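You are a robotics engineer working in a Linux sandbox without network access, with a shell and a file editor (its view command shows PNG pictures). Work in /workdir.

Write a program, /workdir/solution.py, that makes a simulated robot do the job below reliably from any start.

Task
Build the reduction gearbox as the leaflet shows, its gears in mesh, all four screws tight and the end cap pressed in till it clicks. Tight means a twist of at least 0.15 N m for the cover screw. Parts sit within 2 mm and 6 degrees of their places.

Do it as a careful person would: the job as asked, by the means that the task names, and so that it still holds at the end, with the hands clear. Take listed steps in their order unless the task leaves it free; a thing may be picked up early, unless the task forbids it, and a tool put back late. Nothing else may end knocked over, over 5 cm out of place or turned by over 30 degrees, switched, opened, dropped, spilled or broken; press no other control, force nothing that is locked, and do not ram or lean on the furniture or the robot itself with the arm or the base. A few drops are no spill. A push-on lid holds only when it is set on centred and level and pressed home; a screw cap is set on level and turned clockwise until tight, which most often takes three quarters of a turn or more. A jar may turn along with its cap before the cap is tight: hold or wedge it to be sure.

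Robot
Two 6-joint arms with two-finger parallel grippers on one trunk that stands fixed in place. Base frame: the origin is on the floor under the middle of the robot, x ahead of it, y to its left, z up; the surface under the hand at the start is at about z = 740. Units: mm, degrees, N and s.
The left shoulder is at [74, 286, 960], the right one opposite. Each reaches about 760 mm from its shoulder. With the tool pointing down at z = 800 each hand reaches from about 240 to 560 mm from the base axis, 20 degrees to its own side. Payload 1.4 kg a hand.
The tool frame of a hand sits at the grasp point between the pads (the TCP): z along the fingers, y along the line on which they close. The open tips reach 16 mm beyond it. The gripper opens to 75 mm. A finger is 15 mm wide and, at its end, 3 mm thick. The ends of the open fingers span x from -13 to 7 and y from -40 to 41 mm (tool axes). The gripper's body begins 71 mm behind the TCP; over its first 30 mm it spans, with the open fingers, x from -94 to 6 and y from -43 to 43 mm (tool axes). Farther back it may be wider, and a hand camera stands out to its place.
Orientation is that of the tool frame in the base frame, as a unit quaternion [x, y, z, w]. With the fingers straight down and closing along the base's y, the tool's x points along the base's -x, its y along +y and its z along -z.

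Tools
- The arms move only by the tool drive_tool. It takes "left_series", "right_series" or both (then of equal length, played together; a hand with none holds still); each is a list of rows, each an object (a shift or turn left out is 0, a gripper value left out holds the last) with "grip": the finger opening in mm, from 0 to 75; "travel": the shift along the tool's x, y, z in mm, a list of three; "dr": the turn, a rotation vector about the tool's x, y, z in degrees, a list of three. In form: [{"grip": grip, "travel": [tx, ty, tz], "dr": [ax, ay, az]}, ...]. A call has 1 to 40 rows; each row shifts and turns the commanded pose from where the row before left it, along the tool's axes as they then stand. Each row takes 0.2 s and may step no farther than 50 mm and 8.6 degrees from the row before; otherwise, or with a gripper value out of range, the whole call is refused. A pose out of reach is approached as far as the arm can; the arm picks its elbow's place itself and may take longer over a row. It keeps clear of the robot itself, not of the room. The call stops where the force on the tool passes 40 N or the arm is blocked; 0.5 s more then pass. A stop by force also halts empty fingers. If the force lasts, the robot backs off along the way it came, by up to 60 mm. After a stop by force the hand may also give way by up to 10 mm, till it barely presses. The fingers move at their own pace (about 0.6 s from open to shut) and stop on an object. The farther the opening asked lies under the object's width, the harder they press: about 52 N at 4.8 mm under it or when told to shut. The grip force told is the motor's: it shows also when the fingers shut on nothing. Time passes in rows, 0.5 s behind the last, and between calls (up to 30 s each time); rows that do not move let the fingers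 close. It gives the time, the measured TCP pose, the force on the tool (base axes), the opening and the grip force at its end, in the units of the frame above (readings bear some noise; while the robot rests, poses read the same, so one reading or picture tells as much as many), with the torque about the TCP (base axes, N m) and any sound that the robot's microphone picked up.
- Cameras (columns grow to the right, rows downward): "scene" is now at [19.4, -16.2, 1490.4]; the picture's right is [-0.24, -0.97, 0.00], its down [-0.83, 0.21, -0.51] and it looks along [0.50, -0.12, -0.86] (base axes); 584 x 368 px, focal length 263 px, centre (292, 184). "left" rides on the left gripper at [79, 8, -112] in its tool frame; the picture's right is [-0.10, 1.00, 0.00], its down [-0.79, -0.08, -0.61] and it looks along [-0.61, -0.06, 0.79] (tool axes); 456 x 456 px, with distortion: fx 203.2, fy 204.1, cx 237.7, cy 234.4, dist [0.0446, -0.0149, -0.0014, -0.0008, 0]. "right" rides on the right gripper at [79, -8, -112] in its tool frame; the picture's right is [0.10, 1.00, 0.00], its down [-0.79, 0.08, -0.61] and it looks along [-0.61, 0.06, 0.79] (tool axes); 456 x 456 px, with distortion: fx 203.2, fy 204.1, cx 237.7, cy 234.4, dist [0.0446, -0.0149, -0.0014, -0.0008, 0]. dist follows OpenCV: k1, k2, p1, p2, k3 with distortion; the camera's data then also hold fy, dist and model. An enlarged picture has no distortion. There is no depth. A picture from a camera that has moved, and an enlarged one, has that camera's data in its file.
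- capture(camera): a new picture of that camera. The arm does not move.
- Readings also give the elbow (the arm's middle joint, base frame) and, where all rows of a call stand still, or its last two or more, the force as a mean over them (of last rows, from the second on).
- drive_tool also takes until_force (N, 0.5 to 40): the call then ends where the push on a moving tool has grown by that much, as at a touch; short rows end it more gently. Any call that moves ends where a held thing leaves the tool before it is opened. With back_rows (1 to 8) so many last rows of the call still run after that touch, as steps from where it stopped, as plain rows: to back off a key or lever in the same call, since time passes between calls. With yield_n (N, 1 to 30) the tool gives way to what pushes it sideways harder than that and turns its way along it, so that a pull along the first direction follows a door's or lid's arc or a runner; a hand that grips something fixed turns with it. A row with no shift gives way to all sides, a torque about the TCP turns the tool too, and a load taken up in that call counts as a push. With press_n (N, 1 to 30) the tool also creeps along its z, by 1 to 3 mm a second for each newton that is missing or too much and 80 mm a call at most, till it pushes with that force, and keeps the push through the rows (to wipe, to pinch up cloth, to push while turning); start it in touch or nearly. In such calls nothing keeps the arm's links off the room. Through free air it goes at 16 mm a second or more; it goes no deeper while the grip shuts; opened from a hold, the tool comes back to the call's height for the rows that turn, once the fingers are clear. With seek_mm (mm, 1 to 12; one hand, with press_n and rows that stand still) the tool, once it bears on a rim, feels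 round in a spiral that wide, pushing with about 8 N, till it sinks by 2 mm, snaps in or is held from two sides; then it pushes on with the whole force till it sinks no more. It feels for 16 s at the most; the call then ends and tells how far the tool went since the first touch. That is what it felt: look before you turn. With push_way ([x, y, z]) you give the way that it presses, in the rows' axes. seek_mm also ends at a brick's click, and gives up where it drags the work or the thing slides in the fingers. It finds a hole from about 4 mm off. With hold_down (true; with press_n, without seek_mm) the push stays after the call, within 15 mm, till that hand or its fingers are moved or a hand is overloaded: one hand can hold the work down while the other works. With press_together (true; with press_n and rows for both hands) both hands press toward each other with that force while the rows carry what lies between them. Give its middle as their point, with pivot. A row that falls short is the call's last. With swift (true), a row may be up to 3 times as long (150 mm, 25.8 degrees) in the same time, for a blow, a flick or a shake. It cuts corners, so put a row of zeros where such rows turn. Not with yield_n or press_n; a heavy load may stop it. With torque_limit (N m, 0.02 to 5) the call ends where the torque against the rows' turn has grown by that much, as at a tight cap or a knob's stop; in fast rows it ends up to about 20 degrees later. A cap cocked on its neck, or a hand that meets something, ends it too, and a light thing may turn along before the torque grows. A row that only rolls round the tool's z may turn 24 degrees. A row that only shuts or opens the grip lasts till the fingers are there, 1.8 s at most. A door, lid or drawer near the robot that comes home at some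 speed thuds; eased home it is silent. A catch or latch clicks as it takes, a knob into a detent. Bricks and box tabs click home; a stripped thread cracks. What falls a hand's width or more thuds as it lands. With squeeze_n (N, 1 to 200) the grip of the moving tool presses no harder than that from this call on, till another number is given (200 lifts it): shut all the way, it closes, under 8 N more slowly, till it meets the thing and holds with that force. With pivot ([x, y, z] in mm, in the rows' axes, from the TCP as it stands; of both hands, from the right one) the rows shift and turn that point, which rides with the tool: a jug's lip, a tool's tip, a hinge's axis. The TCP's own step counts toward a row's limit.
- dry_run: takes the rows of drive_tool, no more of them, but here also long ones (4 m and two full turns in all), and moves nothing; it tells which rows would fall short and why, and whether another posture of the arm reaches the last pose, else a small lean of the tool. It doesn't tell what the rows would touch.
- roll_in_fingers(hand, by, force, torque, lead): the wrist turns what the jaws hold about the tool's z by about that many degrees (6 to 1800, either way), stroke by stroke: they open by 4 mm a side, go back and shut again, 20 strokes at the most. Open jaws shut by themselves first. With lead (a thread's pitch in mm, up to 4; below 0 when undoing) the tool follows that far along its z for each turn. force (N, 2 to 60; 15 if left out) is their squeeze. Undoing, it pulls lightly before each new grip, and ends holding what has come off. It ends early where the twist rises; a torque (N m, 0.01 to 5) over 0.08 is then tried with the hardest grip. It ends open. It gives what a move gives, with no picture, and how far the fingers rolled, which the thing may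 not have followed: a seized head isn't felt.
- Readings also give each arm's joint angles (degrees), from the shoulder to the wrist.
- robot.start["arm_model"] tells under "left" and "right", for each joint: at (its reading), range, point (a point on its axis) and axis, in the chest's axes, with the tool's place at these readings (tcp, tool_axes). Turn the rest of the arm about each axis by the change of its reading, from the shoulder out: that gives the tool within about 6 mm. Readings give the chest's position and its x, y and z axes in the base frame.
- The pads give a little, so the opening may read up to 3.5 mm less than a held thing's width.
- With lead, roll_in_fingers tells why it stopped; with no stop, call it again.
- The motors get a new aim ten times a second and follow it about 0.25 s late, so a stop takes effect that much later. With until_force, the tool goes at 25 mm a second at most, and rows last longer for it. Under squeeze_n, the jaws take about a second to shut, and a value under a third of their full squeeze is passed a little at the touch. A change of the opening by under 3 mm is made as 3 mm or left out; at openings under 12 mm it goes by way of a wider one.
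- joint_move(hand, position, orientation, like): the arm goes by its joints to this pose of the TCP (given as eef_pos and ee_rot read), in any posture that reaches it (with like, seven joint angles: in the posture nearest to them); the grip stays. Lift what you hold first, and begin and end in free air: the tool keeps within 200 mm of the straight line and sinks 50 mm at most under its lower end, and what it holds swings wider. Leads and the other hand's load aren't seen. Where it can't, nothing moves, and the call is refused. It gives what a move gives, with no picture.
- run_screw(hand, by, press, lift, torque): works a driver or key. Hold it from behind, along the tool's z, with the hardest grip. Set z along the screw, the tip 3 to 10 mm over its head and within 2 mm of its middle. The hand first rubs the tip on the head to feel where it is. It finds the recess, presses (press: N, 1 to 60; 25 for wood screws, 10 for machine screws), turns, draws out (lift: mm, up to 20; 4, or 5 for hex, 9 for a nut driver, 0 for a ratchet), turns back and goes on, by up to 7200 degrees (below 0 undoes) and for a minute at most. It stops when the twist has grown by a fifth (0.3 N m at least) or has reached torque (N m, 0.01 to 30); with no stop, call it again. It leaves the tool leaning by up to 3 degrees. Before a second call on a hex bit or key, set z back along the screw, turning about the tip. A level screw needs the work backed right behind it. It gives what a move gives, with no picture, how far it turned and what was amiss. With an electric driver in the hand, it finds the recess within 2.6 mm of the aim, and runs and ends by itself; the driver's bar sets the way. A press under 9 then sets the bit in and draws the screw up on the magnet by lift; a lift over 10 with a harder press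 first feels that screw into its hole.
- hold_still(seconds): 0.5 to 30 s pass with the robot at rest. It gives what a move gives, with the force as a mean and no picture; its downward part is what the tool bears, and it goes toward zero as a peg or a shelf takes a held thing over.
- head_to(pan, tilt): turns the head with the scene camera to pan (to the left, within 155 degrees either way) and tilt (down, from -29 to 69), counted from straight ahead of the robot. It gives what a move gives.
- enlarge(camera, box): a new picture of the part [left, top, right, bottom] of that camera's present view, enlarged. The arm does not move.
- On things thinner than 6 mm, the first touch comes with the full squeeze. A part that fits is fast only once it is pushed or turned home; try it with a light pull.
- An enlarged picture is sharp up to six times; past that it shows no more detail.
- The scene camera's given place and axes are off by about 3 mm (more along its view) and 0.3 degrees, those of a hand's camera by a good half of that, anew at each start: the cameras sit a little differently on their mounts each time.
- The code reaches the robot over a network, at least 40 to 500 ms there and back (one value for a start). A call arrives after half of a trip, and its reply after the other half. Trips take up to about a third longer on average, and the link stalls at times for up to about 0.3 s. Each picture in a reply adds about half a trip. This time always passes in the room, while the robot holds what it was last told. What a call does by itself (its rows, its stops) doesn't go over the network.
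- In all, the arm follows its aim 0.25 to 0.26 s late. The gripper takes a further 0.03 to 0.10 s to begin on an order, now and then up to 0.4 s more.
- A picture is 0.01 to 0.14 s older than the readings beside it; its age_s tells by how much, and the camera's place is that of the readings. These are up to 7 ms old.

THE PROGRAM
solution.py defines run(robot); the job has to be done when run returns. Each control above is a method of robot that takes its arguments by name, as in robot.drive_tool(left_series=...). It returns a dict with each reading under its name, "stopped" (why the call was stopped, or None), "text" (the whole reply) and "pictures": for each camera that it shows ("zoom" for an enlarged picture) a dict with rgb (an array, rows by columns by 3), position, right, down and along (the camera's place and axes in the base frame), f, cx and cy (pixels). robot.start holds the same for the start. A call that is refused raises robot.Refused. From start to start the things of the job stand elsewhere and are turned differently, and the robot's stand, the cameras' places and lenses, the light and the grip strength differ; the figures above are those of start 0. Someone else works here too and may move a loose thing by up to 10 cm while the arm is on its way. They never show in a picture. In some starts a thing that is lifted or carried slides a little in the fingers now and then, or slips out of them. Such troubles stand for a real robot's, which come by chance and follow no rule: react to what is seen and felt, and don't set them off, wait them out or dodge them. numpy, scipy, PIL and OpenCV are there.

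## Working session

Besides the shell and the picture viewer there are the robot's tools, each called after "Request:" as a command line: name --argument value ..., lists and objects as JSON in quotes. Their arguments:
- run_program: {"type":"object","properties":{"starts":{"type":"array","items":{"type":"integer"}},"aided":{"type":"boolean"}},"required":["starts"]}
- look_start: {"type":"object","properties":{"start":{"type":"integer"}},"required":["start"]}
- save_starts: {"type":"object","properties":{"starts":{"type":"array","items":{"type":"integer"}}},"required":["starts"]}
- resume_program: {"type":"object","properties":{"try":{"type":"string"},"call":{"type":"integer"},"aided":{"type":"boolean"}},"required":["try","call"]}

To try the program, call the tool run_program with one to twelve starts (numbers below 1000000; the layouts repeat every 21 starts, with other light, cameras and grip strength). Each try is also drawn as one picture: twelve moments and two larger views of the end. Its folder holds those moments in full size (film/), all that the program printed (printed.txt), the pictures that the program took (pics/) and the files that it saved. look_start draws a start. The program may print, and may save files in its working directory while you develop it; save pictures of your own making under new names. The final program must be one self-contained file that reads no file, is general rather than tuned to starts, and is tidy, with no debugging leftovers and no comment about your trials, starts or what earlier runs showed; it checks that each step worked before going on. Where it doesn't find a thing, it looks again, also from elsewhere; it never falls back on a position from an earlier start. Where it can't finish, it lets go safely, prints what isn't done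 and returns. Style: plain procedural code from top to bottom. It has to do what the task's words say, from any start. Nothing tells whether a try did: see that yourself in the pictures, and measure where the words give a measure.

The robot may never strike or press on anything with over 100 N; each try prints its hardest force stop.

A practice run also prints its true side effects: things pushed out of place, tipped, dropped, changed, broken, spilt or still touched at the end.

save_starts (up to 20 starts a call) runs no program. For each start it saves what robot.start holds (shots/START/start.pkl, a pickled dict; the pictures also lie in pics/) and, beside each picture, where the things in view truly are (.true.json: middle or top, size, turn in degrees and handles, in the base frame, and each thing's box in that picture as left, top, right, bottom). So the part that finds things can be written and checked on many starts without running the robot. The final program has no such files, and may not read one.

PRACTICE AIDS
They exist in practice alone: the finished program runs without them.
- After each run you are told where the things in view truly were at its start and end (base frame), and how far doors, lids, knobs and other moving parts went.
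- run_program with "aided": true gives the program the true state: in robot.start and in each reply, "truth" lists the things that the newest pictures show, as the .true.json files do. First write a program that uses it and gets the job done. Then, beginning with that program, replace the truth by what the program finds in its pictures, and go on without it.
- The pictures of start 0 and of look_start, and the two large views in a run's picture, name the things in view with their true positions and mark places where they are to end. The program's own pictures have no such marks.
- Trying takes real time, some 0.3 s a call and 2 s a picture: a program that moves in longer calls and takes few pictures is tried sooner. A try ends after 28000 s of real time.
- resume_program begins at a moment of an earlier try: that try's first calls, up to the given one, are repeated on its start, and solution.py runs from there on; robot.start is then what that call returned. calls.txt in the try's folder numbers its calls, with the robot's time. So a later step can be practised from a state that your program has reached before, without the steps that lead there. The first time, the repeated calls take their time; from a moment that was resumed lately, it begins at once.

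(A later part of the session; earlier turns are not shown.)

```bash
cd /workdir && cat src/6_grasps.py
```

```text
# ---------------------------------------------------------------- choosing grasps

def hold(width, low, tilt, cost=0.0, at=np.eye(4), depth=2.0):
    """A way to hold a thing: in the frame at, the fingers lean by tilt and reach down to the height low."""
    axes, pad = pointing(0, tilt), np.array([3 * np.clip(tilt / 20, -1, 1), 0, 16 - depth])
    below = min(apply(axes, [[6, 0, 16], [-6, 0, 16]] - pad)[:, 2])
    return {"pose": at @ frame(Z * (low - below)) @ axes @ frame(-pad), "width": width, "cost": cost}


def tumbled_holds(kind, *sites):
    """Ways to hold a shaft that has fallen over, from any side at some sites of (height, width, cost)."""
    ways = [{"pose": frame(height * Z) @ pointing(0, angle) @ frame(-10 * Z), "width": width, "cost": cost}
            for height, width, cost in sites for angle in range(-180, 180, 6)]
    return [way for way in ways if distance(SHAPES[kind], apply(way["pose"], both_fingers(way["width"] + 3))).min() > 1]


def lying_holds():
    """Ways to take a lying screw square by its head."""
    return [hold(13, -4.7, tilt, 0, frame(20 * Z) @ turn(Y, -78) @ turn(Z, way), 3)
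            for tilt in (-33, -27, -15, 0, 15, 28, 36, 43) for way in (0, 180)]


def askew_holds():
    """Ways to take a lying screw at any angle to its axis, round its middle or its head."""
    ways = []
    for skew in np.arange(0.0, 360, 18):
        across, along = abs(np.cos(np.radians(skew))), abs(np.sin(np.radians(skew)))
        for height, width in [(12, min(13 * across + 24 * along, 25))] + [(20, 15)] * int(along < 0.7):
            at = frame(Z * height) @ turn(Y, -78) @ turn(Z, skew)
            ways += [hold(width, -0.5 - 0.21 * height, tilt, across * along, at, 3) for tilt in (-15, 0, 15, 28, 36, 43, 48)]
    return ways


def wall_holds(width, low, depth, places):
    """Ways to pinch a wall of the housing or the cover; a place is (x, y, the wall's heading, cost)."""
    return [hold(width, low, tilt, cost, turn(Z, half) @ frame([x, y, 0]) @ turn(Z, angle + way), depth)
            for x, y, angle, cost in places for half in (0, 180) for way in (0, 180)
            for tilt in (0, 10, 20, 28, 35, 39, 43, 47)]


TILTS = (0, 10, 20, 28, 35, 42, -12)
HOLDS = {
    "cover": [hold(42, 9, tilt, depth=4) for tilt in TILTS],
    "bearing": [hold(28, 2.5, tilt) for tilt in TILTS + (46, 49)],
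    "cap": [hold(34, 4.5, tilt) for tilt in TILTS + (49,)],
    "cluster": [hold(17.1, 38.5, tilt, depth=3) for tilt in TILTS + (50, 58)],
    "output": [hold(11.6, 56, tilt, depth=9) for tilt in TILTS + (50, 57, 64, 70)],
    "screw": [hold(13, 16.5, tilt) for tilt in TILTS] + lying_holds(),
}
HOLDS["pinion"] = HOLDS["output"]
TUMBLED_HOLDS = {"output": tumbled_holds("output", (60, 11.6, 0.5), (15, 62, 3)),
                 "pinion": tumbled_holds("pinion", (60, 11.6, 0.5), (30.5, 35, 3)),
                 "cluster": tumbled_holds("cluster", (30.5, 62, 3))}
SLIDING_HOLDS = {
    "housing": wall_holds(11, 22, 12, [(0, 42.5, 0, 0), (35, 42.5, 0, 1), (-35, 42.5, 0, 1)])
    + wall_holds(14, 22, 12, [(87, 0, 90, 1.5)]),
    "cover": wall_holds(42, 9, 4, [(0, 0, 0, 0), (35, 0, 0, 0.3)])
    + wall_holds(8.5, 9, 4, [(45 + 17.5 * np.sin(angle), 17.5 * np.cos(angle), -np.degrees(angle), 1)
                             for angle in np.radians(np.arange(0, 181, 15))]),
}
PRESSING_HOLDS = {
    "bearing": [hold(19, 8, tilt) for tilt in TILTS],
    "cocked": [hold(0, 8, tilt, at=frame(3 * np.sign(tilt) * X), depth=0) for tilt in TILTS],
    "cap": [hold(0, 12, tilt) for tilt in TILTS],
}
REGRASP = 2.0   # what it costs to set a thing down and take it up again
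RELEASE = 2.5   # the gap that the fingers need to let go of a thing


def blindness(maps, poses):
    """For each tool pose, the cost of something that stands between the hand camera and the fingertips."""
    sights = np.linspace([(0, -8, 12), (0, 8, 12)], [(79, 0, -112)] * 2, 20)[2:].reshape(-1, 3)
    return 4.0 * (clearance(maps[3], poses, sights) < -10)


def effort(hand, poses, width, gap, maps):
    """What it costs to have the hand at tool poses with each finger a gap away from the thing."""
    tilt, slant = 180 - lean(poses), abs(poses[..., 2, 1])
    cost = np.where((tilt < 72) & (slant < 0.65) & (hand in state["ready"]), (tilt / 45) ** 2 + 4 * slant ** 2, np.inf)
    for failed in state["shunned"]:
        cost += 2 * (norm((poses - failed)[..., :2, 3], axis=-1) < 30) * (norm((poses - failed)[..., :3, :3], axis=(-2, -1)) < 0.5)
    near = poses[np.isfinite(cost)]
    reach = np.minimum(room(hand, near), room(hand, raised(near, 50)) + 4)
    cost[np.isfinite(cost)] += np.where(reach > 6, np.clip(1 - reach / 40, 0, 1) + (inverse(hand, near)[0][:, 5] / 130) ** 2, np.inf)
    near = poses[np.isfinite(cost)]
    fingers = np.vstack([both_fingers(width + 2 * gap), both_fingers(width + 4)])
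    hitting = clearance(maps[12], near, body_points(hand)) < 4
    cost[np.isfinite(cost)] += np.where(hitting, np.inf, crowding(maps, near, fingers) + (gap > RELEASE) * blindness(maps, near))
    return cost


def grasp_costs(kind, poses, gap, maps, ways=None):
    """For each pose of a thing, and each hand's ways to hold it: the least cost, and the grasp for that."""
    spins = turn(Z, np.arange(0, 360, 180 if SHAPES[kind]["hollows"] else 15))
    costs, grasps = [], []
    for hand in SIDE:
        for way in ways or HOLDS[kind]:
            choice = spins @ way["pose"]
            cost = effort(hand, np.array(poses)[:, None] @ choice, way["width"], gap, maps)
            costs.append(cost.min(1) + way["cost"] / 2)
            grasps.append(choice[cost.argmin(1)])
    return np.transpose(costs), np.swapaxes(grasps, 0, 1)


def ground(maps):
    """For each spot of the map: its place, the free space round it (below zero within things) and how far it is from an arm."""
    free = (state["mat"] & (maps[1] <= BENCH)).astype("u1")
    places = MAP_CORNER - np.indices(MAP_SIZE).transpose(1, 2, 0)
    space = cv2.distanceTransform(free, cv2.DIST_L2, 5) - cv2.distanceTransform(1 - free, cv2.DIST_L2, 5)
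    return places, space, np.min([norm(places - arm_base(hand)[:2], axis=2) for hand in state["ready"]], 0)


def stage_poses(thing, maps):
    """Poses on free spots of the mat in which a thing can be set down: upright or as it has lain, and a shaft
    that lies head down also halfway up."""
    kind, leaning = thing["kind"], lean(thing["pose"])
    places, space, far = ground(maps)
    merit = np.where((space > 32) & (far > 270) & (far < 560), np.minimum(space, 75) - abs(far - 380) / 5, -np.inf)
    if kind == "cover":
        turns = [(0, azimuth) for azimuth in np.arange(0.0, 180, 15)]
    else:
        leans = [leaning] * int(leaning > 30) + [*RESTING_LEANS[kind][:1]] * int(kind in SHAFTS and leaning > 95)
        turns = [(angle, azimuth) for angle in leans for azimuth in np.arange(0.0, 360, 30)]
        turns += [(0, 0)] * (kind != "screw" or not turns)
    poses = []
    while np.isfinite(merit.max()) and len(poses) < 12 * len(turns):
        spot = places[np.unravel_index(merit.argmax(), MAP_SIZE)]
        merit[norm(places - spot, axis=2) < 70] = -np.inf
        for pose in (resting(kind, spot, *angles) for angles in turns):
            points = apply(pose, SHAPES[kind]["points"])
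            if look_up(state["mat"], points).all() and look_up(maps[12], points).max() <= BENCH:
                poses.append(pose)
    return poses


def plan_carry(thing, targets, maps):
    """The first carry on the cheapest way to bring a thing to one of some targets, with up to two stops on the bench."""
    kind = thing["kind"]
    ways = HOLDS[kind] + (TUMBLED_HOLDS.get(kind, []) if lean(thing["pose"]) > 30 else [])
    (wide,), (wide_grasps,) = grasp_costs(kind, [thing["pose"]], 6, maps, ways)
    (tight,), (tight_grasps,) = grasp_costs(kind, [thing["pose"]], 3, maps, ways)
    taking = np.minimum(wide, tight + 1.5)
    goals, onward = targets, [0.0] * len(targets)
    putting, releases = grasp_costs(kind, goals, RELEASE, maps, ways)
    putting[(np.array(goals)[:, None] @ releases)[..., 2, 0] < -0.7] = np.inf   # the camera would be too low to see the seat
    stages = stage_poses(thing, maps) if (taking + putting).min() > taking.min() + putting.min() + REGRASP else []
    if stages:
        costs, grasps = grasp_costs(kind, stages, 6, maps, ways)
        last = REGRASP + (costs + putting.min(0)).min(1)
        onward += list(np.minimum(last, REGRASP + ((costs[:, None] + costs).min(2) + last).min(1)))
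        goals, putting, releases = goals + stages, np.vstack([putting, costs]), np.vstack([releases, grasps])
    total = taking + putting + np.array(onward)[:, None]
    goal, k = np.unravel_index(total.argmin(), total.shape)
    grasp, gap = (wide_grasps[k], 6) if wide[k] <= taking[k] else (tight_grasps[k], 3)
    return {"cost": total.min(), "thing": thing, "hand": list(SIDE)[k // len(ways)], "grasp": grasp, "gap": gap,
            "width": ways[k % len(ways)]["width"], "final": goal < len(targets),
            "target": goals[goal] @ releases[goal, k] @ inv(grasp)}


def plan_snatch(thing, maps):
    """A carry to open ground for a lying screw that the fingers can take only askew, so that it may turn in them."""
    pose = thing["pose"] = resting("screw", middle_of("screw", thing["pose"]), 78, heading(thing["pose"][:3, 2]))
    stages, plans = np.reshape(stage_poses(thing, maps), (-1, 4, 4)), [{"cost": np.inf}]
    for hand in SIDE:
        for way in askew_holds():
            taking = effort(hand, pose @ way["pose"][None], way["width"], 4, maps)[0] + way["cost"] + 2 * REGRASP
            if np.isfinite(taking) and len(stages):
                total = taking + effort(hand, stages @ way["pose"], way["width"], 6, maps) + np.arange(len(stages)) / 50
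                plans.append({"cost": total.min(), "thing": thing, "hand": hand, "grasp": way["pose"], "gap": 4, "askew": True,
                              "width": way["width"], "final": False, "target": stages[total.argmin()]})
    return min(plans, key=lambda plan: plan["cost"])


def rake_spot(kind, pose):
    """The top of a flat thing where a fingertip gets hold of it: a screw's head, else the middle."""
    return np.r_[apply(pose, 20 * Z * (kind == "screw"))[:2], top_of(kind, pose)]


def plan_rake(thing, maps):
    """A stroke of the closed fingertips that draws a flat thing to open ground or toward an arm.
    The hand reaches farthest when it is rolled on its side."""
    kind, plans = thing["kind"], [{"cost": np.inf}]
    _, space, far = ground(maps)
    strokes = np.vstack([length * turn(Z, np.arange(0, 360, 15))[:, :3, 0] for length in range(20, 61, 5)])
    lanes = middle_of(kind, thing["pose"]) + strokes[:, None] * np.linspace(0, 1, 12)[:, None]
    widths = look_up(space, lanes)
    merit = np.minimum(widths, 30) - 1.5 * np.maximum(look_up(far, lanes), 600)
    gain = (merit[:, -1] - merit[:, 0]) * (widths.min(1) >= min(widths[0, 0] - 1, 19)) - norm(strokes, axis=1) / 20
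    stroke, spot = strokes[gain.argmax()], rake_spot(kind, thing["pose"])
    for hand in state["ready"] if gain.max() > 5 else ():
        tilts, rolls, asides = np.reshape(np.meshgrid((-20, 15, 30, 42, 50, 55), (0, 70, -70, 100, -100), range(-60, 61, 20)), (3, -1))
        axes = pointing(heading(spot - arm_base(hand)) + asides, tilts) @ turn(Z, rolls)
        corners = apply(axes, [(x, y, 16) for x in (-6, 6) for y in (-1, 1)])
        touches = frame(-corners[np.arange(len(axes)), corners[..., 2].argmin(1)] - 2 * stroke / norm(stroke)) @ axes
        poses = frame(spot + np.array([25 * Z, 2 * Z, 2 * Z + stroke / 2, 2 * Z + stroke]))[:, None] @ touches
        cost = 8 + (tilts / 45) ** 2 + abs(rolls) / 100 + abs(asides) / 200 + crowding(maps, poses, both_fingers(0)).max(0) / 4
        cost += blindness(maps, poses[1])
        cost[(room(hand, poses).min(0) < 3) | (clearance(maps[6], poses, body_points(hand)).min(0) < 3)] = np.inf
        plans.append({"cost": cost.min(), "thing": thing, "hand": hand, "touch": touches[cost.argmin()], "stroke": stroke})
    return min(plans, key=lambda plan: plan["cost"])


def plan_slide(thing, unfitness, parts):
    """The cheapest straight slide of the housing or the cover to a place that is fit for the work. Movable
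    parts are in its way if it would meet them, or if the housing would end between them and the arms."""
    kind, slab = thing["kind"], SHAPES[thing["kind"]]["blocks"][0][:5]
    maps, rim = obstacles(thing, *parts), outline(*slab, 1, 8)[0]
    steps = np.mgrid[-280:41:20, -240:241:20, -75:76:15].reshape(3, -1).T[:, None] * np.linspace(0, 1, 11)[:, None]
    paths = frame(steps * [1, 1, 0]) @ thing["pose"] @ turn(Z, steps[..., 2])
    cost = 2 * norm(steps[:, -1] / [100, 100, 60], axis=1) + crowding(maps, paths[:, 1:], rim).max(1)
    for margin, price in ((8, np.inf), (20, 1), (35, 1)):
        cost[~look_up(cv2.erode(state["mat"].astype("u1"), round_kernel(margin)), apply(paths[:, -1], rim)).all(1)] += price
    cost[np.isfinite(cost)] += unfitness(paths[np.isfinite(cost), -1], maps)
    in_way = np.zeros((len(paths), len(parts)), bool)
    for k, part in enumerate(parts):
        spot, size = middle_of(part["kind"], part["pose"]), max(block[2] for block in SHAPES[part["kind"]]["blocks"])
        in_way[:, k] = (block_distance(apply(inv(paths), [spot]), slab + (-99, 99)) < size + 14).any((1, 2))
        back = min(((arm_base(hand) - spot) * [1, 1, 0] for hand in SIDE), key=norm)
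        if kind == "housing" and norm(back) > 500:
            lane = spot + np.outer([40, 80, 120], back / norm(back))
            in_way[:, k] |= (block_distance(apply(inv(paths[:, -1]), lane), slab + (-99, 99)) < 15).any(1)
    cost += REGRASP * in_way.sum(1)
    cheapest, plans = np.argsort(cost)[:150], [{"cost": np.inf}]
    for hand in SIDE:
        ways = SLIDING_HOLDS[kind]
        starting = np.array([effort(hand, thing["pose"] @ way["pose"][None], way["width"], 6, maps)[0] + way["cost"] for way in ways])
        for way in (ways[k] for k in np.argsort(starting)[:25] if np.isfinite(starting[k])):
            total = cost[cheapest] + way["cost"] + 2 * effort(hand, paths[cheapest, ::2] @ way["pose"], way["width"], 6, maps).max(1)
            k = cheapest[total.argmin()]
            plans.append({"cost": total.min(), "thing": thing, "hand": hand, "grasp": way["pose"], "gap": 6,
                          "width": way["width"], "path": paths[k], "in way": [parts[n] for n in np.flatnonzero(in_way[k])]})
    return min(plans, key=lambda plan: plan["cost"])


# ---------------------------------------------------------------- looking with the hand camera

def holding(hand):
    """The kind of the thing in a hand, and its pose."""
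    thing, grasp = state["held"][hand]
    return thing["kind"], tool(hand) @ inv(grasp)


def look(camera, model, poses, span, spread, before=(), least=0.45, **scene):
    """Where a camera finds a thing that is expected at one of some poses behind others, or None."""
    view = dict(camera_view(camera, surround(model, poses[0], np.max(span) + 6)), **scene)
    for other in before:
        hide_thing(view, *other)
    pose, quality = recognise(view, model, poses, span, spread)
    return pose if quality > least else None


def look_in_hand(hand):
    """Measures how the thing sits in the fingers; it may have slid or swung between the pads.
    A screw that is seen along its axis shows only where its head is."""
    require(opening(hand) > 6, "the part has slipped out of the fingers")
    thing, grasp = state["held"][hand]
    model, pad, eye = SHAPES[thing["kind"]], frame(12 * Z), (grasp @ state["mount"][hand])[:3, 3]
    spread = (2, 2, 2, 3, 3, 1.5 if model["hollows"] else 0.01)
    near = [(x, 0, 0, 0, 0, 0) for x in (0, -3, 3)]
    far = [(x, 0, z, 0, swing, 0) for x in (0, -4, 4) for z in (0, -4, 4, 8) for swing in (0, -5, 5, -10, 10, -17, 17)]
    if thing["kind"] == "screw" and norm(eye[:2]) < 0.4 * eye[2]:
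        spread, far = (2, 2, 0.1, 0.1, 0.1, 0.01), [(x, 0, 0, 0, 0, 0) for x in (-1.5, 1.5, 5)]
    for slips in (near, far):
        guesses = [tool(hand) @ pad @ twist(slip) @ inv(grasp @ pad) for slip in slips]
        seen = look(hand, model, guesses, (1, 2.5), spread, least=0.5)
        if seen is not None:
            state["held"][hand] = thing, inv(seen) @ tool(hand)
            return
    raise Trouble("the part doesn't sit in the fingers as it should")


def look_at_gearbox(hand, span, *before):
    """The housing's pose as a hand camera sees it now, past some things and what the hand holds."""
    before += (holding(hand),) if state["held"][hand] else ()
    ahead = (tool(hand) @ state["mount"][hand])[:3, 2] * [1, 1, 0]
    guesses = [frame(share * span * ahead) @ state["housing"]["pose"] for share in (0, -0.4, 0.4)]
    seen = look(hand, gearbox_shape(), guesses, span, (6, 6, 5, 0.7, 0.7, 2), before, least=0.5)
    require(seen is not None, "the gearbox isn't seen where it was")
    state["housing"]["pose"] = standing(*apply(seen, Z * FLANGE)[:2], heading(seen[:3, 0]))
    return seen


# ---------------------------------------------------------------- moving things on the bench

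def top_of(kind, pose):
    return max(apply(pose, block_points(block, 3))[:, 2].max() for block in SHAPES[kind]["blocks"])


def forget(thing):
    state["things"] = [other for other in state["things"] if other is not thing]


def locate(hand, thing, pose, span, doubt):
    """Where the hand camera finds a resting thing within span mm of a pose. One that leans may also point
    up to doubt degrees another way, and where that is any way, a shaft may also lean otherwise."""
    kind, middle = thing["kind"], middle_of(thing["kind"], pose)
    turns = sorted(range(-doubt, doubt + 1, 8), key=abs) if lean(pose) > 12 else [0]
    guesses = [frame(middle) @ turn(Z, angle) @ frame(-middle) @ pose for angle in turns]
    if kind in SHAFTS and len(turns) > 20:
        guesses += resting_poses(kind, middle)
    least = 0.38 if lean(pose) > 12 else 0.45
    seen = look(hand, SHAPES[kind], guesses, span, rest_spread(kind, pose, height=4), least=least, heights=obstacles(thing)[0])
    if seen is None and kind != "housing":
        state["ruled out"].append((kind, thing["pose"]))
        forget(thing)
    require(seen is not None, f"the {kind} isn't where it was")
    return seen


def note(thing, seen):
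    """Enters a thing in the map as a hand camera has seen it; small shifts are put down to the arm."""
    shift = middle_of(thing["kind"], thing["pose"]) - middle_of(thing["kind"], seen)
    thing["pose"] = frame(shift if norm(shift[:2]) < 7 else shift * Z) @ seen


def pick(plan):
    """Finds a thing with the hand camera and grasps it. Tells whether it did: a thing that is found
    to point another way than planned for is only noted."""
    hand, thing, grasp = plan["hand"], plan["thing"], plan["grasp"]
    kind, pose = thing["kind"], thing["pose"]
    above = top_of(kind, pose) - apply(pose @ grasp, both_fingers(0))[:, 2].min()
    travel(hand, raised(pose @ grasp, above + 35), grip=plan["width"] + 2 * plan["gap"])
    for span, doubt in ((24, 176), (6, 8), (4, 0), (4, 0)):
        pose = locate(hand, thing, pose, span, doubt)
        if lean(inv(thing["pose"]) @ pose) > 12:
            note(thing, pose)
            return False
        goal = raised(pose @ grasp, above + 6)
        if span < 24 and norm((goal - tool(hand))[:2, 3]) < 1.2:
            break
        move(hand, [goal])
    move(hand, [pose @ grasp], step=10)
    set_grip(hand, 0)
    centring = frame(Y * (inv(tool(hand)) @ pose @ grasp)[1, 3])
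    state["held"][hand] = thing, inv(pose) @ tool(hand) @ centring
    if opening(hand) < 5 or abs(opening(hand) - plan["width"] + 1) > 3 and "askew" not in plan:
        let_go(hand, plan["gap"], above + 20)
        raise Trouble(f"the fingers have missed the {kind}")
    return True


def let_go(hand, gap, rise):
    """Opens the fingers by a gap on each side and lifts the hand away."""
    state["held"][hand][0]["pose"], state["held"][hand] = holding(hand)[1], None
    set_grip(hand, opening(hand) + 1.2 + 2 * gap)
    move(hand, [raised(tool(hand), rise)], step=15)


def set_down(hand, target, square=True):
    """Sets the held thing down on the bench; if it was grasped square, after a look at how it sits."""
    travel(hand, raised(target @ state["held"][hand][1], 14))
    if square:
        with suppress(Trouble):
            look_in_hand(hand)
    thing, grasp = state["held"][hand]
    move(hand, [raised(target @ grasp, 5)], step=8)
    move(hand, [raised(target @ grasp, -1.5)], step=3)
    let_go(hand, 5, top_of(thing["kind"], target) - BENCH + 10)
    thing["pose"] = target


def put_away(hand):
    """Sets the held thing down on the nearest free spot that suits the way it is held."""
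    thing, grasp = state["held"][hand]
    maps = obstacles(thing)
    spins = turn(Z, np.arange(0, 360, 360 if SHAPES[thing["kind"]]["hollows"] else 15))
    poses = (np.array(stage_poses(thing, maps)).reshape(-1, 1, 4, 4) @ spins).reshape(-1, 4, 4)
    cost = effort(hand, poses @ grasp, opening(hand), 6, maps) + norm((poses - tool(hand))[:, :2, 3], axis=1) / 200
    set_down(hand, poses[cost.argmin()] if np.isfinite(cost).any() else thing["pose"])


def rake(plan):
    """Sets the closed fingertips on a flat thing with a light push and draws it along."""
    hand, thing, stroke = plan["hand"], plan["thing"], frame(plan["stroke"])
    kind, pose = thing["kind"], thing["pose"]
    travel(hand, raised(frame(rake_spot(kind, pose)) @ plan["touch"], 25), grip=0)
    for span, doubt, height in ((24, 176, 10), (6, 8, 6), (4, 8, 3)):
        pose = locate(hand, thing, pose, span, doubt)
        touch = frame(rake_spot(kind, pose)) @ plan["touch"]
        move(hand, [raised(touch, height)], step=10)
    commands = [straining(hand, raised(aim, -2), np.r_[-2 * Z, 0, 0, 0]) for aim in (touch, stroke @ touch)]
    move(hand, [*commands, raised(stroke @ touch, 30)], step=4, start=raised(touch, height))
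    note(thing, locate(hand, thing, frame(plan["stroke"] / 2) @ pose, 40, 176))


def plan_fetch(things, targets):
    """The best first move to bring one of some things to one of the targets."""
    plans = []
    for thing in things:
        plans.append(plan_carry(thing, targets, obstacles(thing)))
        if plans[-1]["cost"] < 3:
            break
    for thing in things if min(plan["cost"] for plan in plans) > 7 else ():
        if thing["kind"] == "screw" and lean(thing["pose"]) > 45:
            plans.append(plan_snatch(thing, obstacles(thing)))
        if top_of(thing["kind"], thing["pose"]) < BENCH + 17:
            plans.append(plan_rake(thing, obstacles(thing)))
    return min(plans, key=lambda plan: plan["cost"])


def fetch(things, targets):
    """Takes up one of some things so that the hand can bring it to one of the targets. Where no one
    grasp will do, it moves the thing to a better spot first and takes it up anew. Gives the last plan."""
    for _ in range(8):
        plan = plan_fetch(things, targets)
        require(np.isfinite(plan["cost"]), f"the {things[0]['kind']} can't be grasped where it lies")
        if "stroke" in plan:
            rake(plan)
        elif pick(plan):
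            if plan["final"]:
                return plan
            set_down(plan["hand"], plan["target"], "askew" not in plan)
        things = [plan["thing"]]
    raise Trouble(f"the {things[0]['kind']} can't be brought to its place")


def slide(plan):
    """Pinches the housing or the cover and drags it along a path, with a level force that grows as needed."""
    hand, thing = plan["hand"], plan["thing"]
    pick(plan)
    command = aim = tool(hand)
    goal = plan["path"][-1] @ inv(thing["pose"]) @ command
    load, level = np.zeros(6), [0, 1, 5]
    for _ in range(40):
        here = tool(hand)
        left, lag = (np.r_[(pose - here)[:2, 3], untwist(pose @ inv(here))[5]] for pose in (goal, aim))
        if norm(left / [6, 6, 3]) < 1 or norm(load[:2]) > 32 or abs(load[5]) > 2.6:
            break
        give = jacobian(hand, here)[:, level]
        load[level] += np.linalg.solve(give.T / np.degrees(STIFFNESS) @ give, lag * [0.001, 0.001, np.radians(1)])
        left *= max(0, 1 - 1 / norm(left / [18, 18, 7]))
        aim = frame([-left[0], -left[1], 0]) @ frame(goal[:3, 3], (turn(Z, -left[2]) @ goal)[:3, :3])
        command, start = straining(hand, aim, load), command
        if drive(hand, [command], step=12, rest=1, start=start)["stopped"]:
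            command = tool(hand)
            break
    drive(hand, [tool(hand)], step=12, rest=2, start=command)
    let_go(hand, 6, 45)
    thing["pose"] = standing(*thing["pose"][:2, 3], heading(thing["pose"][:3, 0]))


def relocate(thing, unfitness):
    """Slides the housing or the cover to a better place if that pays, after clearing its way. Tells whether it did."""
    movable = [other for other in state["things"] if not SHAPES[other["kind"]]["hollows"]]
    for _ in range(12):
        present = unfitness(thing["pose"][None], obstacles(thing))[0]
        plan = plan_slide(thing, unfitness, movable) if present > 4 else {"cost": np.inf}
        if plan["cost"] + 1 >= present:
            break
        if not plan["in way"]:
            slide(plan)
            return True
        part = max(plan["in way"], key=lambda part: top_of(part["kind"], part["pose"]))
        maps = obstacles(part)
        for heights in maps.values():
            paint(heights, apply(plan["path"], outline(0, 0, 115, 70, 30, 0, 20)[0]).reshape(-1, 3), BENCH + 60)
        targets = stage_poses(part, maps)
        if targets and np.isfinite(plan_fetch([part], targets)["cost"]):
            carry = fetch([part], targets)
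            set_down(carry["hand"], carry["target"])
        else:
            movable = [other for other in movable if other is not part]
    return False
```

```bash
cd /workdir && cat src/5_motion.py && cat tests/log.py && cat tests/e.py
```

```text
# ---------------------------------------------------------------- keeping clear

MARGINS = {1: np.inf, 3: 3.0, 6: 1.0, 12: 0.3}   # what it costs a grasp to come so near to something


def built():
    """The kinds and poses of the parts that are in the gearbox so far."""
    return [(kind, state["housing"]["pose"] @ seat) for kind, seat in state["built"]]


def obstacles(*spared):
    """Maps of the heights of everything but some things, as they are and widened by each margin."""
    heights = state["fixtures"].copy()
    things = [(thing["kind"], thing["pose"]) for thing in state["things"] if id(thing) not in map(id, spared)] + built()
    for kind, pose in sorted(things, key=lambda item: not SHAPES[item[0]]["hollows"]):
        for block in SHAPES[kind]["blocks"]:
            points = apply(pose, block_points(block, 3))
            paint(heights, points, points[:, 2].max())
        for hollow in SHAPES[kind]["hollows"]:
            paint(heights, apply(pose, block_points(hollow, 3)), pose[2, 3] + max(hollow[5], 0), lower=True)
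    return {margin: cv2.dilate(heights, round_kernel(margin)) for margin in (0, *MARGINS)}


def clearance(heights, poses, points):
    """For each pose, by how much the points of its frame stay above a map."""
    places = apply(poses, points)
    return (places[..., 2] - look_up(heights, places)).min(-1)


def crowding(maps, poses, points):
    """For each pose, the cost of how near the points of its frame come to other things."""
    cost = np.zeros(poses.shape[:-2])
    near = cost == 0
    for margin, price in sorted(MARGINS.items(), reverse=True):
        near[near] = clearance(maps[margin], poses[near], points) < 0
        cost[near] += price
    return cost


def hand_points(hand):
    """Points on the hand and on what it holds, in the tool frame."""
    points = [both_fingers(opening(hand)), body_points(hand)]
    if state["held"][hand]:
        thing, grasp = state["held"][hand]
        points += [apply(inv(grasp), block_points(block, 8)) for block in SHAPES[thing["kind"]]["blocks"]]
    return np.vstack(points)


def lifted(hand, pose, level):
    """A tool pose brought up to a level, and leaning outward as far as the arm needs to get there."""
    place = np.maximum(pose[:3, 3], [-np.inf, -np.inf, level])
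    axis = np.cross(place - arm_base(hand), Z)
    poses = frame(place) @ turn(axis / norm(axis), np.arange(0, 41, 2)) @ frame(axes=pose[:3, :3])
    return poses[np.minimum(room(hand, poses), 4).argmax()]


def route(hand, goal):
    """Tool poses up, across at the lowest level that clears everything, and down to the goal, with a halt at each corner."""
    start, points = tool(hand), hand_points(hand)
    heights = obstacles(state["held"][hand] and state["held"][hand][0])[12]
    for level in np.arange(BENCH + 40, BENCH + 300, 15):
        ends = np.array([lifted(hand, pose, level) for pose in (start, goal)])
        joints = np.clip(inverse(hand, ends)[0], LIMITS[:, 0] + [0, 0, 18, 0, 0, 0] + 1, LIMITS[:, 1] - 1)
        path = forward(hand, np.linspace(*joints, 50))
        if clearance(heights, path, points).min() > 14 and trunk_room(path).min() > min(0, *trunk_room(ends)) - 5:
            break
    steps = inv(path[:-1]) @ path[1:]
    pace = max(max(norm(six[:3]) / 44, norm(six[3:]) / 7.8) for six in map(untwist, steps))
    path = forward(hand, np.linspace(*joints, int(49 * pace) + 2))
    return [path[0], *path, path[-1], goal]


def travel(hand, goal, grip=None):
    """Takes a hand to a pose in free air, with the other arm out of its way."""
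    for other in SIDE:
        if other != hand:
            park(other)
    state["parked"].discard(hand)
    move(hand, route(hand, goal), grip=grip, step=45)


def park(hand):
    if hand not in state["parked"]:
        rest = frame([90, 570 * SIDE[hand], 1000]) @ pointing(83 * SIDE[hand], 0)
        drive(hand, route(hand, rest), step=45)
        state["parked"].add(hand)


def viewpoints(hand, target, ranges=(90, 140)):
    """Free tool poses from which the hand camera looks steeply at a point, past the fingers."""
    azimuth = heading(target - arm_base(hand))
    poses = np.array([frame(target) @ pointing(azimuth + aside, tilt) @ frame([-ahead, 0, -far]) for far in ranges
                      for tilt, ahead in ((0, -20), (15, -10), (-20, -20), (30, 10), (45, 35))
                      for aside in (0, 25, -25, 50, -50, 80, -80)])
    return poses[(room(hand, poses) > 10) & (clearance(obstacles()[12], poses, hand_points(hand)) > 25)]


# ---------------------------------------------------------------- calibration

SIGHTINGS = 4   # of the housing, for each arm


def calibrate_camera(hand):
    """Finds where the hand camera sits on the gripper, from the outline of the open fingers."""
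    points, tangents = [], []
    for side in (1, -1):
        corners = (FINGER_EDGE + Y * opening(hand) / 2) * [1, side, 1]
        for a, b in zip(corners, corners[1:]):
            shares = np.linspace(0.12, 0.88, 24) if norm(b - a) > 5 else np.linspace(0.3, 0.7, 4)
            points.append(a + np.outer(shares, b - a))
            tangents.append(np.tile(side * (b - a) / norm(b - a), (len(shares), 1)))
    model = {"points": np.vstack(points), "tangents": np.vstack(tangents), "polarity": -np.ones(len(np.vstack(points)))}
    lens = dict(state["lens"][hand], pose=state["mount"][hand])
    view = dict(zoom(hand, lens, model["points"] * [1, 1.15, 1]), pose=lens["pose"])
    pose, quality = fit(view, model, np.eye(4), (2, 2, 2, 0.12, 0.12, 0.12), reaches=(14, 12, 8, 5, 3, 2.5))
    if quality > 0.5:
        state["mount"][hand] = inv(pose) @ lens["pose"]
    return quality > 0.5


def solve_offsets(sightings):
    """Finds the offsets of the joint readings and the housing's pose that agree best with the
    sightings. Gives how far each sighting is off then, in units of the usual scatter."""
    guess, before = state["housing"]["pose"], np.ravel([state["offsets"][hand] for hand in SIDE])

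    def unpack(numbers):
        return dict(zip(SIDE, numbers[3:].reshape(2, 6))), guess @ twist(np.r_[numbers[:2], 0, 0, 0, numbers[2]])

    def errors(numbers):
        offsets, housing = unpack(numbers)
        misses = [untwist(inv(housing) @ shifted_joints(hand, read, offsets[hand]) @ seen)
                  for hand, read, seen in sightings]
        return np.r_[(np.array(misses) / [1, 1, 1.3, 0.35, 0.35, 0.25]).ravel(), numbers[:3] / [5, 5, 1], numbers[3:] / 1.7]

    solution = least_squares(errors, np.r_[0, 0, 0, before], loss="soft_l1")
    state["offsets"], pose = unpack(solution.x)
    return pose, abs(solution.fun[:-15]).reshape(-1, 6).max(1)


def calibrate_arms():
    """Looks at the housing from several postures of each arm that can get there. Gives its pose."""
    sightings, pose = [], state["housing"]["pose"]
    state["ready"], views = set(), {hand: viewpoints(hand, apply(pose, Z * FLANGE)) for hand in SIDE}
    for hand, poses in views.items():
        if len(poses) < np.clip(max(map(len, views.values())), SIGHTINGS, 12):
            continue
        joints, order = inverse(hand, poses)[0], [0]
        while len(order) < SIGHTINGS:
            order.append(norm((joints[:, None] - joints[order]) / [1, 1, 1, 1, 1, 2], axis=2).min(1).argmax())
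        for count, index in enumerate(sorted(order, key=lambda k: joints[k, 5])):
            travel(hand, poses[index], grip=75)
            if hand not in state["mounted"] and calibrate_camera(hand):
                state["mounted"].add(hand)
            view = camera_view(hand, surround(SHAPES["housing"], pose, 25 if count else 55))
            guesses = [pose @ frame(Z * rise) @ turn(Z, yaw) for rise in (0, -12, 12) for yaw in (0, -4, 4)]
            seen, _ = match(view, SHAPES["housing"], guesses, 25 if count else 55, (15, 15, 15, 4, 4, 4))
            seen, quality = fit(view, SHAPES["housing"], seen, (15, 15, 15, 4, 4, 4))
            if quality > 0.55:
                sightings.append((hand, read_pose(hand), inv(tool(hand)) @ seen))
                pose, misses = solve_offsets(sightings)
        agreeing = sightings and sum(misses[[seen[0] == hand for seen in sightings]] < 4)
        require(agreeing and agreeing >= SIGHTINGS - 1, "the sightings of the housing disagree")
        state["ready"].add(hand)
    require(state["ready"], "the housing is out of reach")
    return pose


# ---------------------------------------------------------------- surveying

def head_tiles():
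    for hand in SIDE:
        park(hand)
    whole = state["lens"]["scene"]
    return [enlarged("scene", whole, pixels(whole, [x, y, BENCH]), whole["f"] / 950) for x, y in TILES]


def loose(kind):
    """The things of a kind that aren't built in yet, the nearest to the gearbox first."""
    return sorted((thing for thing in state["things"] if thing["kind"] == kind),
                  key=lambda thing: norm((thing["pose"] - state["housing"]["pose"])[:2, 3]))


def wanted():
    """How many parts of each kind are still to be built in."""
    return {kind: count - [other for other, _ in state["built"]].count(kind) for kind, count in COUNTS.items()}


def on_gearbox(thing):
    place = apply(inv(state["housing"]["pose"]), thing["pose"][:3, 3])
    return place[2] > 4 and abs(place[0]) < 94 and abs(place[1]) < 48


def survey(tiles):
    """Maps the bench anew from the head camera's pictures. Parts known to lie on the gearbox are kept,
    and so are those that aren't recognised this time if there is still something in their place."""
    view = stitch([dict(tile, pose=state["head error"] @ tile["pose"]) for tile in tiles])
    masks, housing = colours(view), state["housing"]
    covered = any(thing["kind"] == "cover" and on_gearbox(thing) for thing in state["things"])
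    pose = None if covered else find_slab(view, gearbox_shape())
    if pose is not None:
        housing["pose"] = pose if pose[:3, 0] @ housing["pose"][:3, 0] > 0 else pose @ turn(Z, 180)
    things = [thing for thing in state["things"] if thing is not housing and on_gearbox(thing)] + [housing]
    for kind, pose in [(thing["kind"], thing["pose"]) for thing in things] + built():
        hide_thing(view, kind, pose)
    missing = {kind: count - [thing["kind"] for thing in things].count(kind) for kind, count in wanted().items()}
    pose = find_slab(view, SHAPES["cover"]) if missing["cover"] else None
    if pose is not None:
        things.append({"kind": "cover", "pose": pose})
        hide_thing(view, "cover", pose)
    state["mat"], state["fixtures"] = hide_clutter(view, masks)
    racks = add_fixtures(view, masks, state["fixtures"])
    things += find_loose(view, masks, missing, racks)
    for thing in state["things"]:
        kind = thing["kind"]
        if kind in COUNTS and [other["kind"] for other in things].count(kind) < wanted()[kind]:
            inside = silhouette(view, SHAPES[kind]["blocks"], thing["pose"])
            if (inside & masks["thing"] & (view["free"] > 0)).sum() > inside.sum() / 2:
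                things.append(thing)
    state["things"] = things


def calibrate():
    """Maps the bench, calibrates the arms on the housing, and fits the head camera to them."""
    tiles = head_tiles()
    survey(tiles)
    view = camera_view("scene", surround(SHAPES["housing"], state["housing"]["pose"], 25))
    seen, quality = match(view, SHAPES["housing"], [state["housing"]["pose"]], 15, (20, 20, 20, 3, 3, 3))
    require(quality > 0.5, "the housing isn't found")
    correction = calibrate_arms() @ inv(seen)
    require(norm(apply(correction, seen[:3, 3]) - seen[:3, 3]) < 35, "the housing has been moved")
    state["head error"] = correction @ state["head error"]
    survey(tiles)


def scan(kind):
    """Searches the bench with the hand cameras for parts of a kind that the head camera doesn't see."""
    for hand in sorted(state["ready"], key=lambda hand: (hand == "left") == (kind in ("screw", "cap", "cover"))):
        for x, y in ((440, 190), (560, 330), (460, 470), (580, 60), (380, 20), (340, 350)):
            missing = wanted()[kind] - len(loose(kind))
            spot = np.array([x, y * SIDE[hand], BENCH])
            poses = viewpoints(hand, spot, ranges=(190, 150))
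            if missing <= 0 or not len(poses):
                continue
            travel(hand, poses[0], grip=75)
            view = stitch([camera_view(hand, spot + 150 * np.array([X, -X, Y, -Y]))])
            masks = colours(view)
            view["free"] *= state["mat"]
            for other in [(thing["kind"], thing["pose"]) for thing in state["things"]] + built():
                hide_thing(view, *other)
            racks = add_fixtures(view, masks, state["fixtures"].copy())
            state["things"] += find_loose(view, masks, dict(dict.fromkeys(COUNTS, 0), **{kind: missing}), racks)
    if not loose(kind):
        state["ruled out"] = []


def wake(robot):
    """Takes note of the cameras, and turns the head to the bench."""
    state.update(robot=robot, read=dict(robot.start), heard="", things=[], built=[], shunned=[], parked=set(),
                 mounted=set(), ready=set(), housing={"kind": "housing", "pose": standing(500, 0, 90)},
                 held=dict.fromkeys(SIDE), offsets=dict.fromkeys(SIDE, np.zeros(6)),
                 fixtures=np.full(MAP_SIZE, BENCH + 120, "f4"))
    state["head error"], state["ruled out"] = np.eye(4), []
    state["lens"] = {hand: as_view(robot.start["pictures"][hand]) for hand in SIDE}
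    state["mount"] = {hand: inv(read_pose(hand)) @ state["lens"][hand]["pose"] for hand in SIDE}
    call("head_to", pan=0, tilt=58)
    state["lens"]["scene"] = as_view(call("capture", camera="scene")["pictures"]["scene"])


# ======== practice-only logging
import pickle, time, os, traceback, gzip
np.set_printoptions(suppress=True, precision=2, linewidth=200)
DEV = {"n": 0, "fits": [], "looks": [], "step": -1, "resume": None, "until": 99, "troubles": 0}
def log(*a): print("[%d %.0fs]" % (DEV["n"], state.get("read", {}).get("clock", 0)), *a, file=open("log.txt", "a"))
def wrap(f):
    old = globals()[f.__name__[1:]]
    globals()[f.__name__[1:]] = lambda *a, **k: f(old, *a, **k)
def _trouble(self, *a):
    DEV["troubles"] += 1
    log("TROUBLE", *a, "<", [fr.name for fr in traceback.extract_stack()[:-1] if fr.name[0] not in "_<" and "solution" in fr.filename][::-1][:6])
    Exception.__init__(self, *a)
Trouble.__init__ = _trouble
@wrap
def _call(old, control, **k):
    DEV["n"] += 1
    r = old(control, **k)
    if r.get("heard"): log("HEARD", r["heard"])
    if r.get("stopped"): log("STOP", r["stopped"][:90])
    return r
@wrap
def _enlarged(old, *a):
    v = old(*a); v["n"] = DEV["n"]; return v
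@wrap
def _fit(old, view, model, pose, *a, **k):
    r = old(view, model, pose, *a, **k)
    if "n" in view:
        kind = [n for n, m in SHAPES.items() if m is model]
        DEV["fits"].append((view["n"], kind[0] if kind else list(state["built"]) if "parts" in model else model, view["pose"], view["f"], view["centre"], r[0], r[1], pose, np.packbits(view["free"] > 0.5) if not DEV["fits"] or DEV["fits"][-1][0] != view["n"] else None))
    return r
def save(name):
    keep = {k: v for k, v in state.items() if k != "robot"}
    keep["read"] = {k: v for k, v in state["read"].items() if k != "pictures"}
    keep["lens"] = {k: dict(v, rgb=np.zeros(v["rgb"].shape[:2] + (0,)), free=None) for k, v in state["lens"].items()}
    pickle.dump((DEV["n"], keep), gzip.open("%s.pkl.gz" % name, "wb", compresslevel=1))
def restore(robot, path):
    DEV["n"], keep = pickle.load(gzip.open(path, "rb"))
    state.update(keep, robot=robot)
    state["read"].update({k: v for k, v in robot.start.items() if k != "pictures"})
def dump(): pickle.dump(DEV["fits"], open("fits.pkl", "wb")); pickle.dump(DEV["looks"], open("looks.pkl", "wb"))
@wrap
def _wake(old, robot):
    if DEV["resume"]: restore(robot, "/workdir/runs/%s/step%d.pkl.gz" % DEV["resume"])
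    else: old(robot)
@wrap
def _persist(old, step, *a):
    DEV["step"] += 1
    if DEV["resume"] and DEV["step"] < DEV["resume"][1]: return None
    if DEV["step"] > DEV["until"]: return "enough"
    save("step%d" % DEV["step"]); log("==== STEP", DEV["step"], *a[:1])
    try: return old(step, *a)
    finally: dump()
def _noisy(name):
    old = globals()[name]
    def f(*a):
        try: return old(*a)
        except Trouble: raise
        except Exception: log("Traceback", traceback.format_exc()); raise
    globals()[name] = f
for _n in ("prepare", "install", "survey"): _noisy(_n)
def guarded(f):
    def run(robot):
        try: f(robot)
        except Exception: log(traceback.format_exc()); print(traceback.format_exc()[-300:])
        finally: dump(); log("END built", len(state["built"]), "troubles", DEV["troubles"])
    return run
run = guarded(run)
def F(hand, what=""):
    r = state["read"]; log(what, "at", tool(hand)[:3, 3].round(1), "F", r[hand + "_contact_force"], "T", r[hand + "_wrist_torque"], "open", opening(hand), r[hand + "_grip_force"])
def rel(pose, H=None):
    H = state["housing"]["pose"] if H is None else H
    p = inv(H) @ pose
    return "%s lean %.1f" % (p[:3, 3].round(2), lean(p))
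def snap(hand, size=1.0):
    c = tool(hand) @ state["mount"][hand]; w = dict(state["lens"][hand], pose=c)
    enlarged(hand, w, pixels(w, apply(tool(hand), [0, 0, 16])), size); log(" snap")
@wrap
def _look(old, hand, model, poses, *a, **k):
    r = old(hand, model, poses, *a, **k); DEV["looks"].append((DEV["n"], poses, a[:2]))
    log("   look", hand[0], ([n for n, m in SHAPES.items() if m is model] + ["gearbox"])[0], "q %.2f" % DEV["q"], None if r is None else untwist(inv(poses[0]) @ r).round(1))
    return r
@wrap
def _sink(old, hand, seen, heights, back):
    for h in heights:
        ok = old(hand, seen, [h], back); log("  sink", h, "ok" if ok else "BLOCKED", rel(holding(hand)[1], seen), state["read"][hand + "_contact_force"])
        if not ok: return False
    return True
@wrap
def _align(old, hand, seat, height, *a, **k):
    r = old(hand, seat, height, *a, **k); log("  aligned", height, rel(holding(hand)[1], r)); return r
@wrap
def _plan_carry(old, thing, *a, **k):
    t = time.process_time(); p = old(thing, *a, **k)
    log(" plan", thing["kind"], thing["pose"][:3, 3].round(), "lean %.0f" % lean(thing["pose"]), p["hand"], "cost %.2f" % p["cost"], "final" if p["final"] else "stage %s lean %.0f" % (p["target"][:3, 3].round(), lean(p["target"])),
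        "w", p["width"], "gap", p["gap"], "tilts %.0f %.0f" % tuple(np.degrees(np.arcsin(-(q @ p["grasp"])[2, 0])) for q in (thing["pose"], p["target"])), "%.1fs" % (time.process_time() - t))
    return p
@wrap
def _plan_slide(old, thing, *a):
    t = time.process_time(); p = old(thing, *a)
    if np.isfinite(p["cost"]): log(" SLIDE plan", thing["kind"], p["hand"], "%.1f" % p["cost"], p["path"][0][:2, 3].round(), "->", p["path"][-1][:2, 3].round(), "yaw %.0f -> %.0f" % tuple(heading(p["path"][k][:3, 0]) for k in (0, -1)), "w", p["width"], "at", p["grasp"][:2, 3].round(), "tilt %.0f" % (180 - lean(p["grasp"])), [t["kind"] for t in p["in way"]], "%.1fs" % (time.process_time() - t))
    else: log(" SLIDE plan none")
    return p
@wrap
def _pick(old, plan):
    log(" PICK", plan["thing"]["kind"], plan["hand"])
    if not old(plan): return log("  REPLAN")
    log("  picked", opening(plan["hand"]), state["read"][plan["hand"] + "_grip_force"], untwist(inv(plan["grasp"]) @ state["held"][plan["hand"]][1]).round(1))
    return True
@wrap
def _plan_snatch(old, thing, maps):
    p = old(thing, maps); log(" SNATCH", thing["pose"][:3, 3].round(), "cost %.2f" % p["cost"], *((p["hand"], p["width"], untwist(turn(Y, 78) @ p["grasp"]).round(), p["target"][:2, 3].round()) if "hand" in p else ())); return p
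@wrap
def _straining(old, hand, pose, load):
    log("   strain", load.round(1), "at", tool(hand)[:3, 3].round(1), "aim-here", (pose - tool(hand))[:3, 3].round(1), untwist(pose @ inv(tool(hand)))[5].round(1), "F", state["read"][hand + "_contact_force"], "open", opening(hand))
    return old(hand, pose, load)
@wrap
def _survey(old, tiles):
    t = time.process_time(); old(tiles)
    log(" SURVEY %.0fs" % (time.process_time() - t), "yaw %.1f" % heading(state["housing"]["pose"][:3, 0]), " ".join("%s%s%s" % (t["kind"][:3], middle_of(t["kind"], t["pose"])[:2].round().astype(int), "L%.0f" % lean(t["pose"]) if lean(t["pose"]) > 3 else "") for t in state["things"]))
@wrap
def _scan(old, kind):
    log(" SCAN", kind); old(kind); log(" scanned", [t["pose"][:3, 3].round() for t in loose(kind)])
@wrap
def _solve_offsets(old, s):
    r = old(s); log("   offsets", s[-1][0], state["offsets"][s[-1][0]].round(1), "misses", r[1].round(1)); return r
@wrap
def _inspect(old, hand, thing):
    r = old(hand, thing); log("  INSPECT", thing["kind"], rel(thing["pose"])); return r
@wrap
def _plan_strokes(old, foot, maps):
    r = old(foot, maps); log("  strokes", r[0], "tilt %.0f" % (180 - lean(r[1])), "range", 10 * len(r[2]) - 10); return r
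@wrap
def _set_down(old, hand, target, *a):
    log(" SET DOWN", target[:3, 3].round(), "lean %.0f" % lean(target)); old(hand, target, *a)
@wrap
def _drive(old, hand, poses, *a, **k):
    if len(poses) == 25 and state["held"][hand]: log("   WIGGLE from", (tool(hand) - poses[-1])[:3, 3].round(1))
    r = old(hand, poses, *a, **k)
    if len(poses) and norm((poses[-1] - tool(hand))[:3, 3]) > 22 and "torque_limit" not in k and "start" not in k: log("   SHORT", (poses[-1] - tool(hand))[:3, 3].round(), "at", tool(hand)[:3, 3].round(), len(poses))
    if "torque_limit" in k: log("   stroke", (inv(tool(hand)) @ poses[-1])[:3, 3].round(1), "z %.1f" % poses[-1][2, 3], opening(hand), r[hand + "_wrist_torque"][2])
    return r
@wrap
def _plan_rake(old, thing, maps):
    p = old(thing, maps); log(" RAKE plan", thing["pose"][:3, 3].round(), "cost %.2f" % p["cost"], *((p["hand"], p["stroke"].round(), "tilt %.0f" % (180 - lean(p["touch"]))) if "hand" in p else ())); return p
@wrap
def _rake(old, plan):
    a = plan["thing"]["pose"]; log(" RAKE", plan["thing"]["kind"]); old(plan); log(" RAKED", (middle_of(plan["thing"]["kind"], plan["thing"]["pose"]) - middle_of(plan["thing"]["kind"], a)).round(1))
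@wrap
def _let_go(old, hand, *a):
    log("  let go", opening(hand)); old(hand, *a)
@wrap
def _recognise(old, view, model, *a):
    r = old(view, model, *a); DEV["q"] = r[1]; return r
@wrap
def _search_gearbox(old, kind, seats):
    log(" SCAN gearbox", kind); old(kind, seats); log(" scanned", [(rel(t["pose"])) for t in loose(kind) if on_gearbox(t)])
DEV["resume"] = ("034_start106", 9); DEV["until"] = 9
_old_wake = wake
def wake(robot):
    _old_wake(robot)
    b = loose("bearing")
    forget(min(b, key=lambda t: norm(t["pose"][:2, 3] - [515, 471])))
    state["parked"].discard("left")
    H = state["housing"]["pose"]
    thing = {"kind": "bearing", "pose": H @ frame([0, 0, 62])}
    state["things"].append(thing)
    inspect("left", thing)
```

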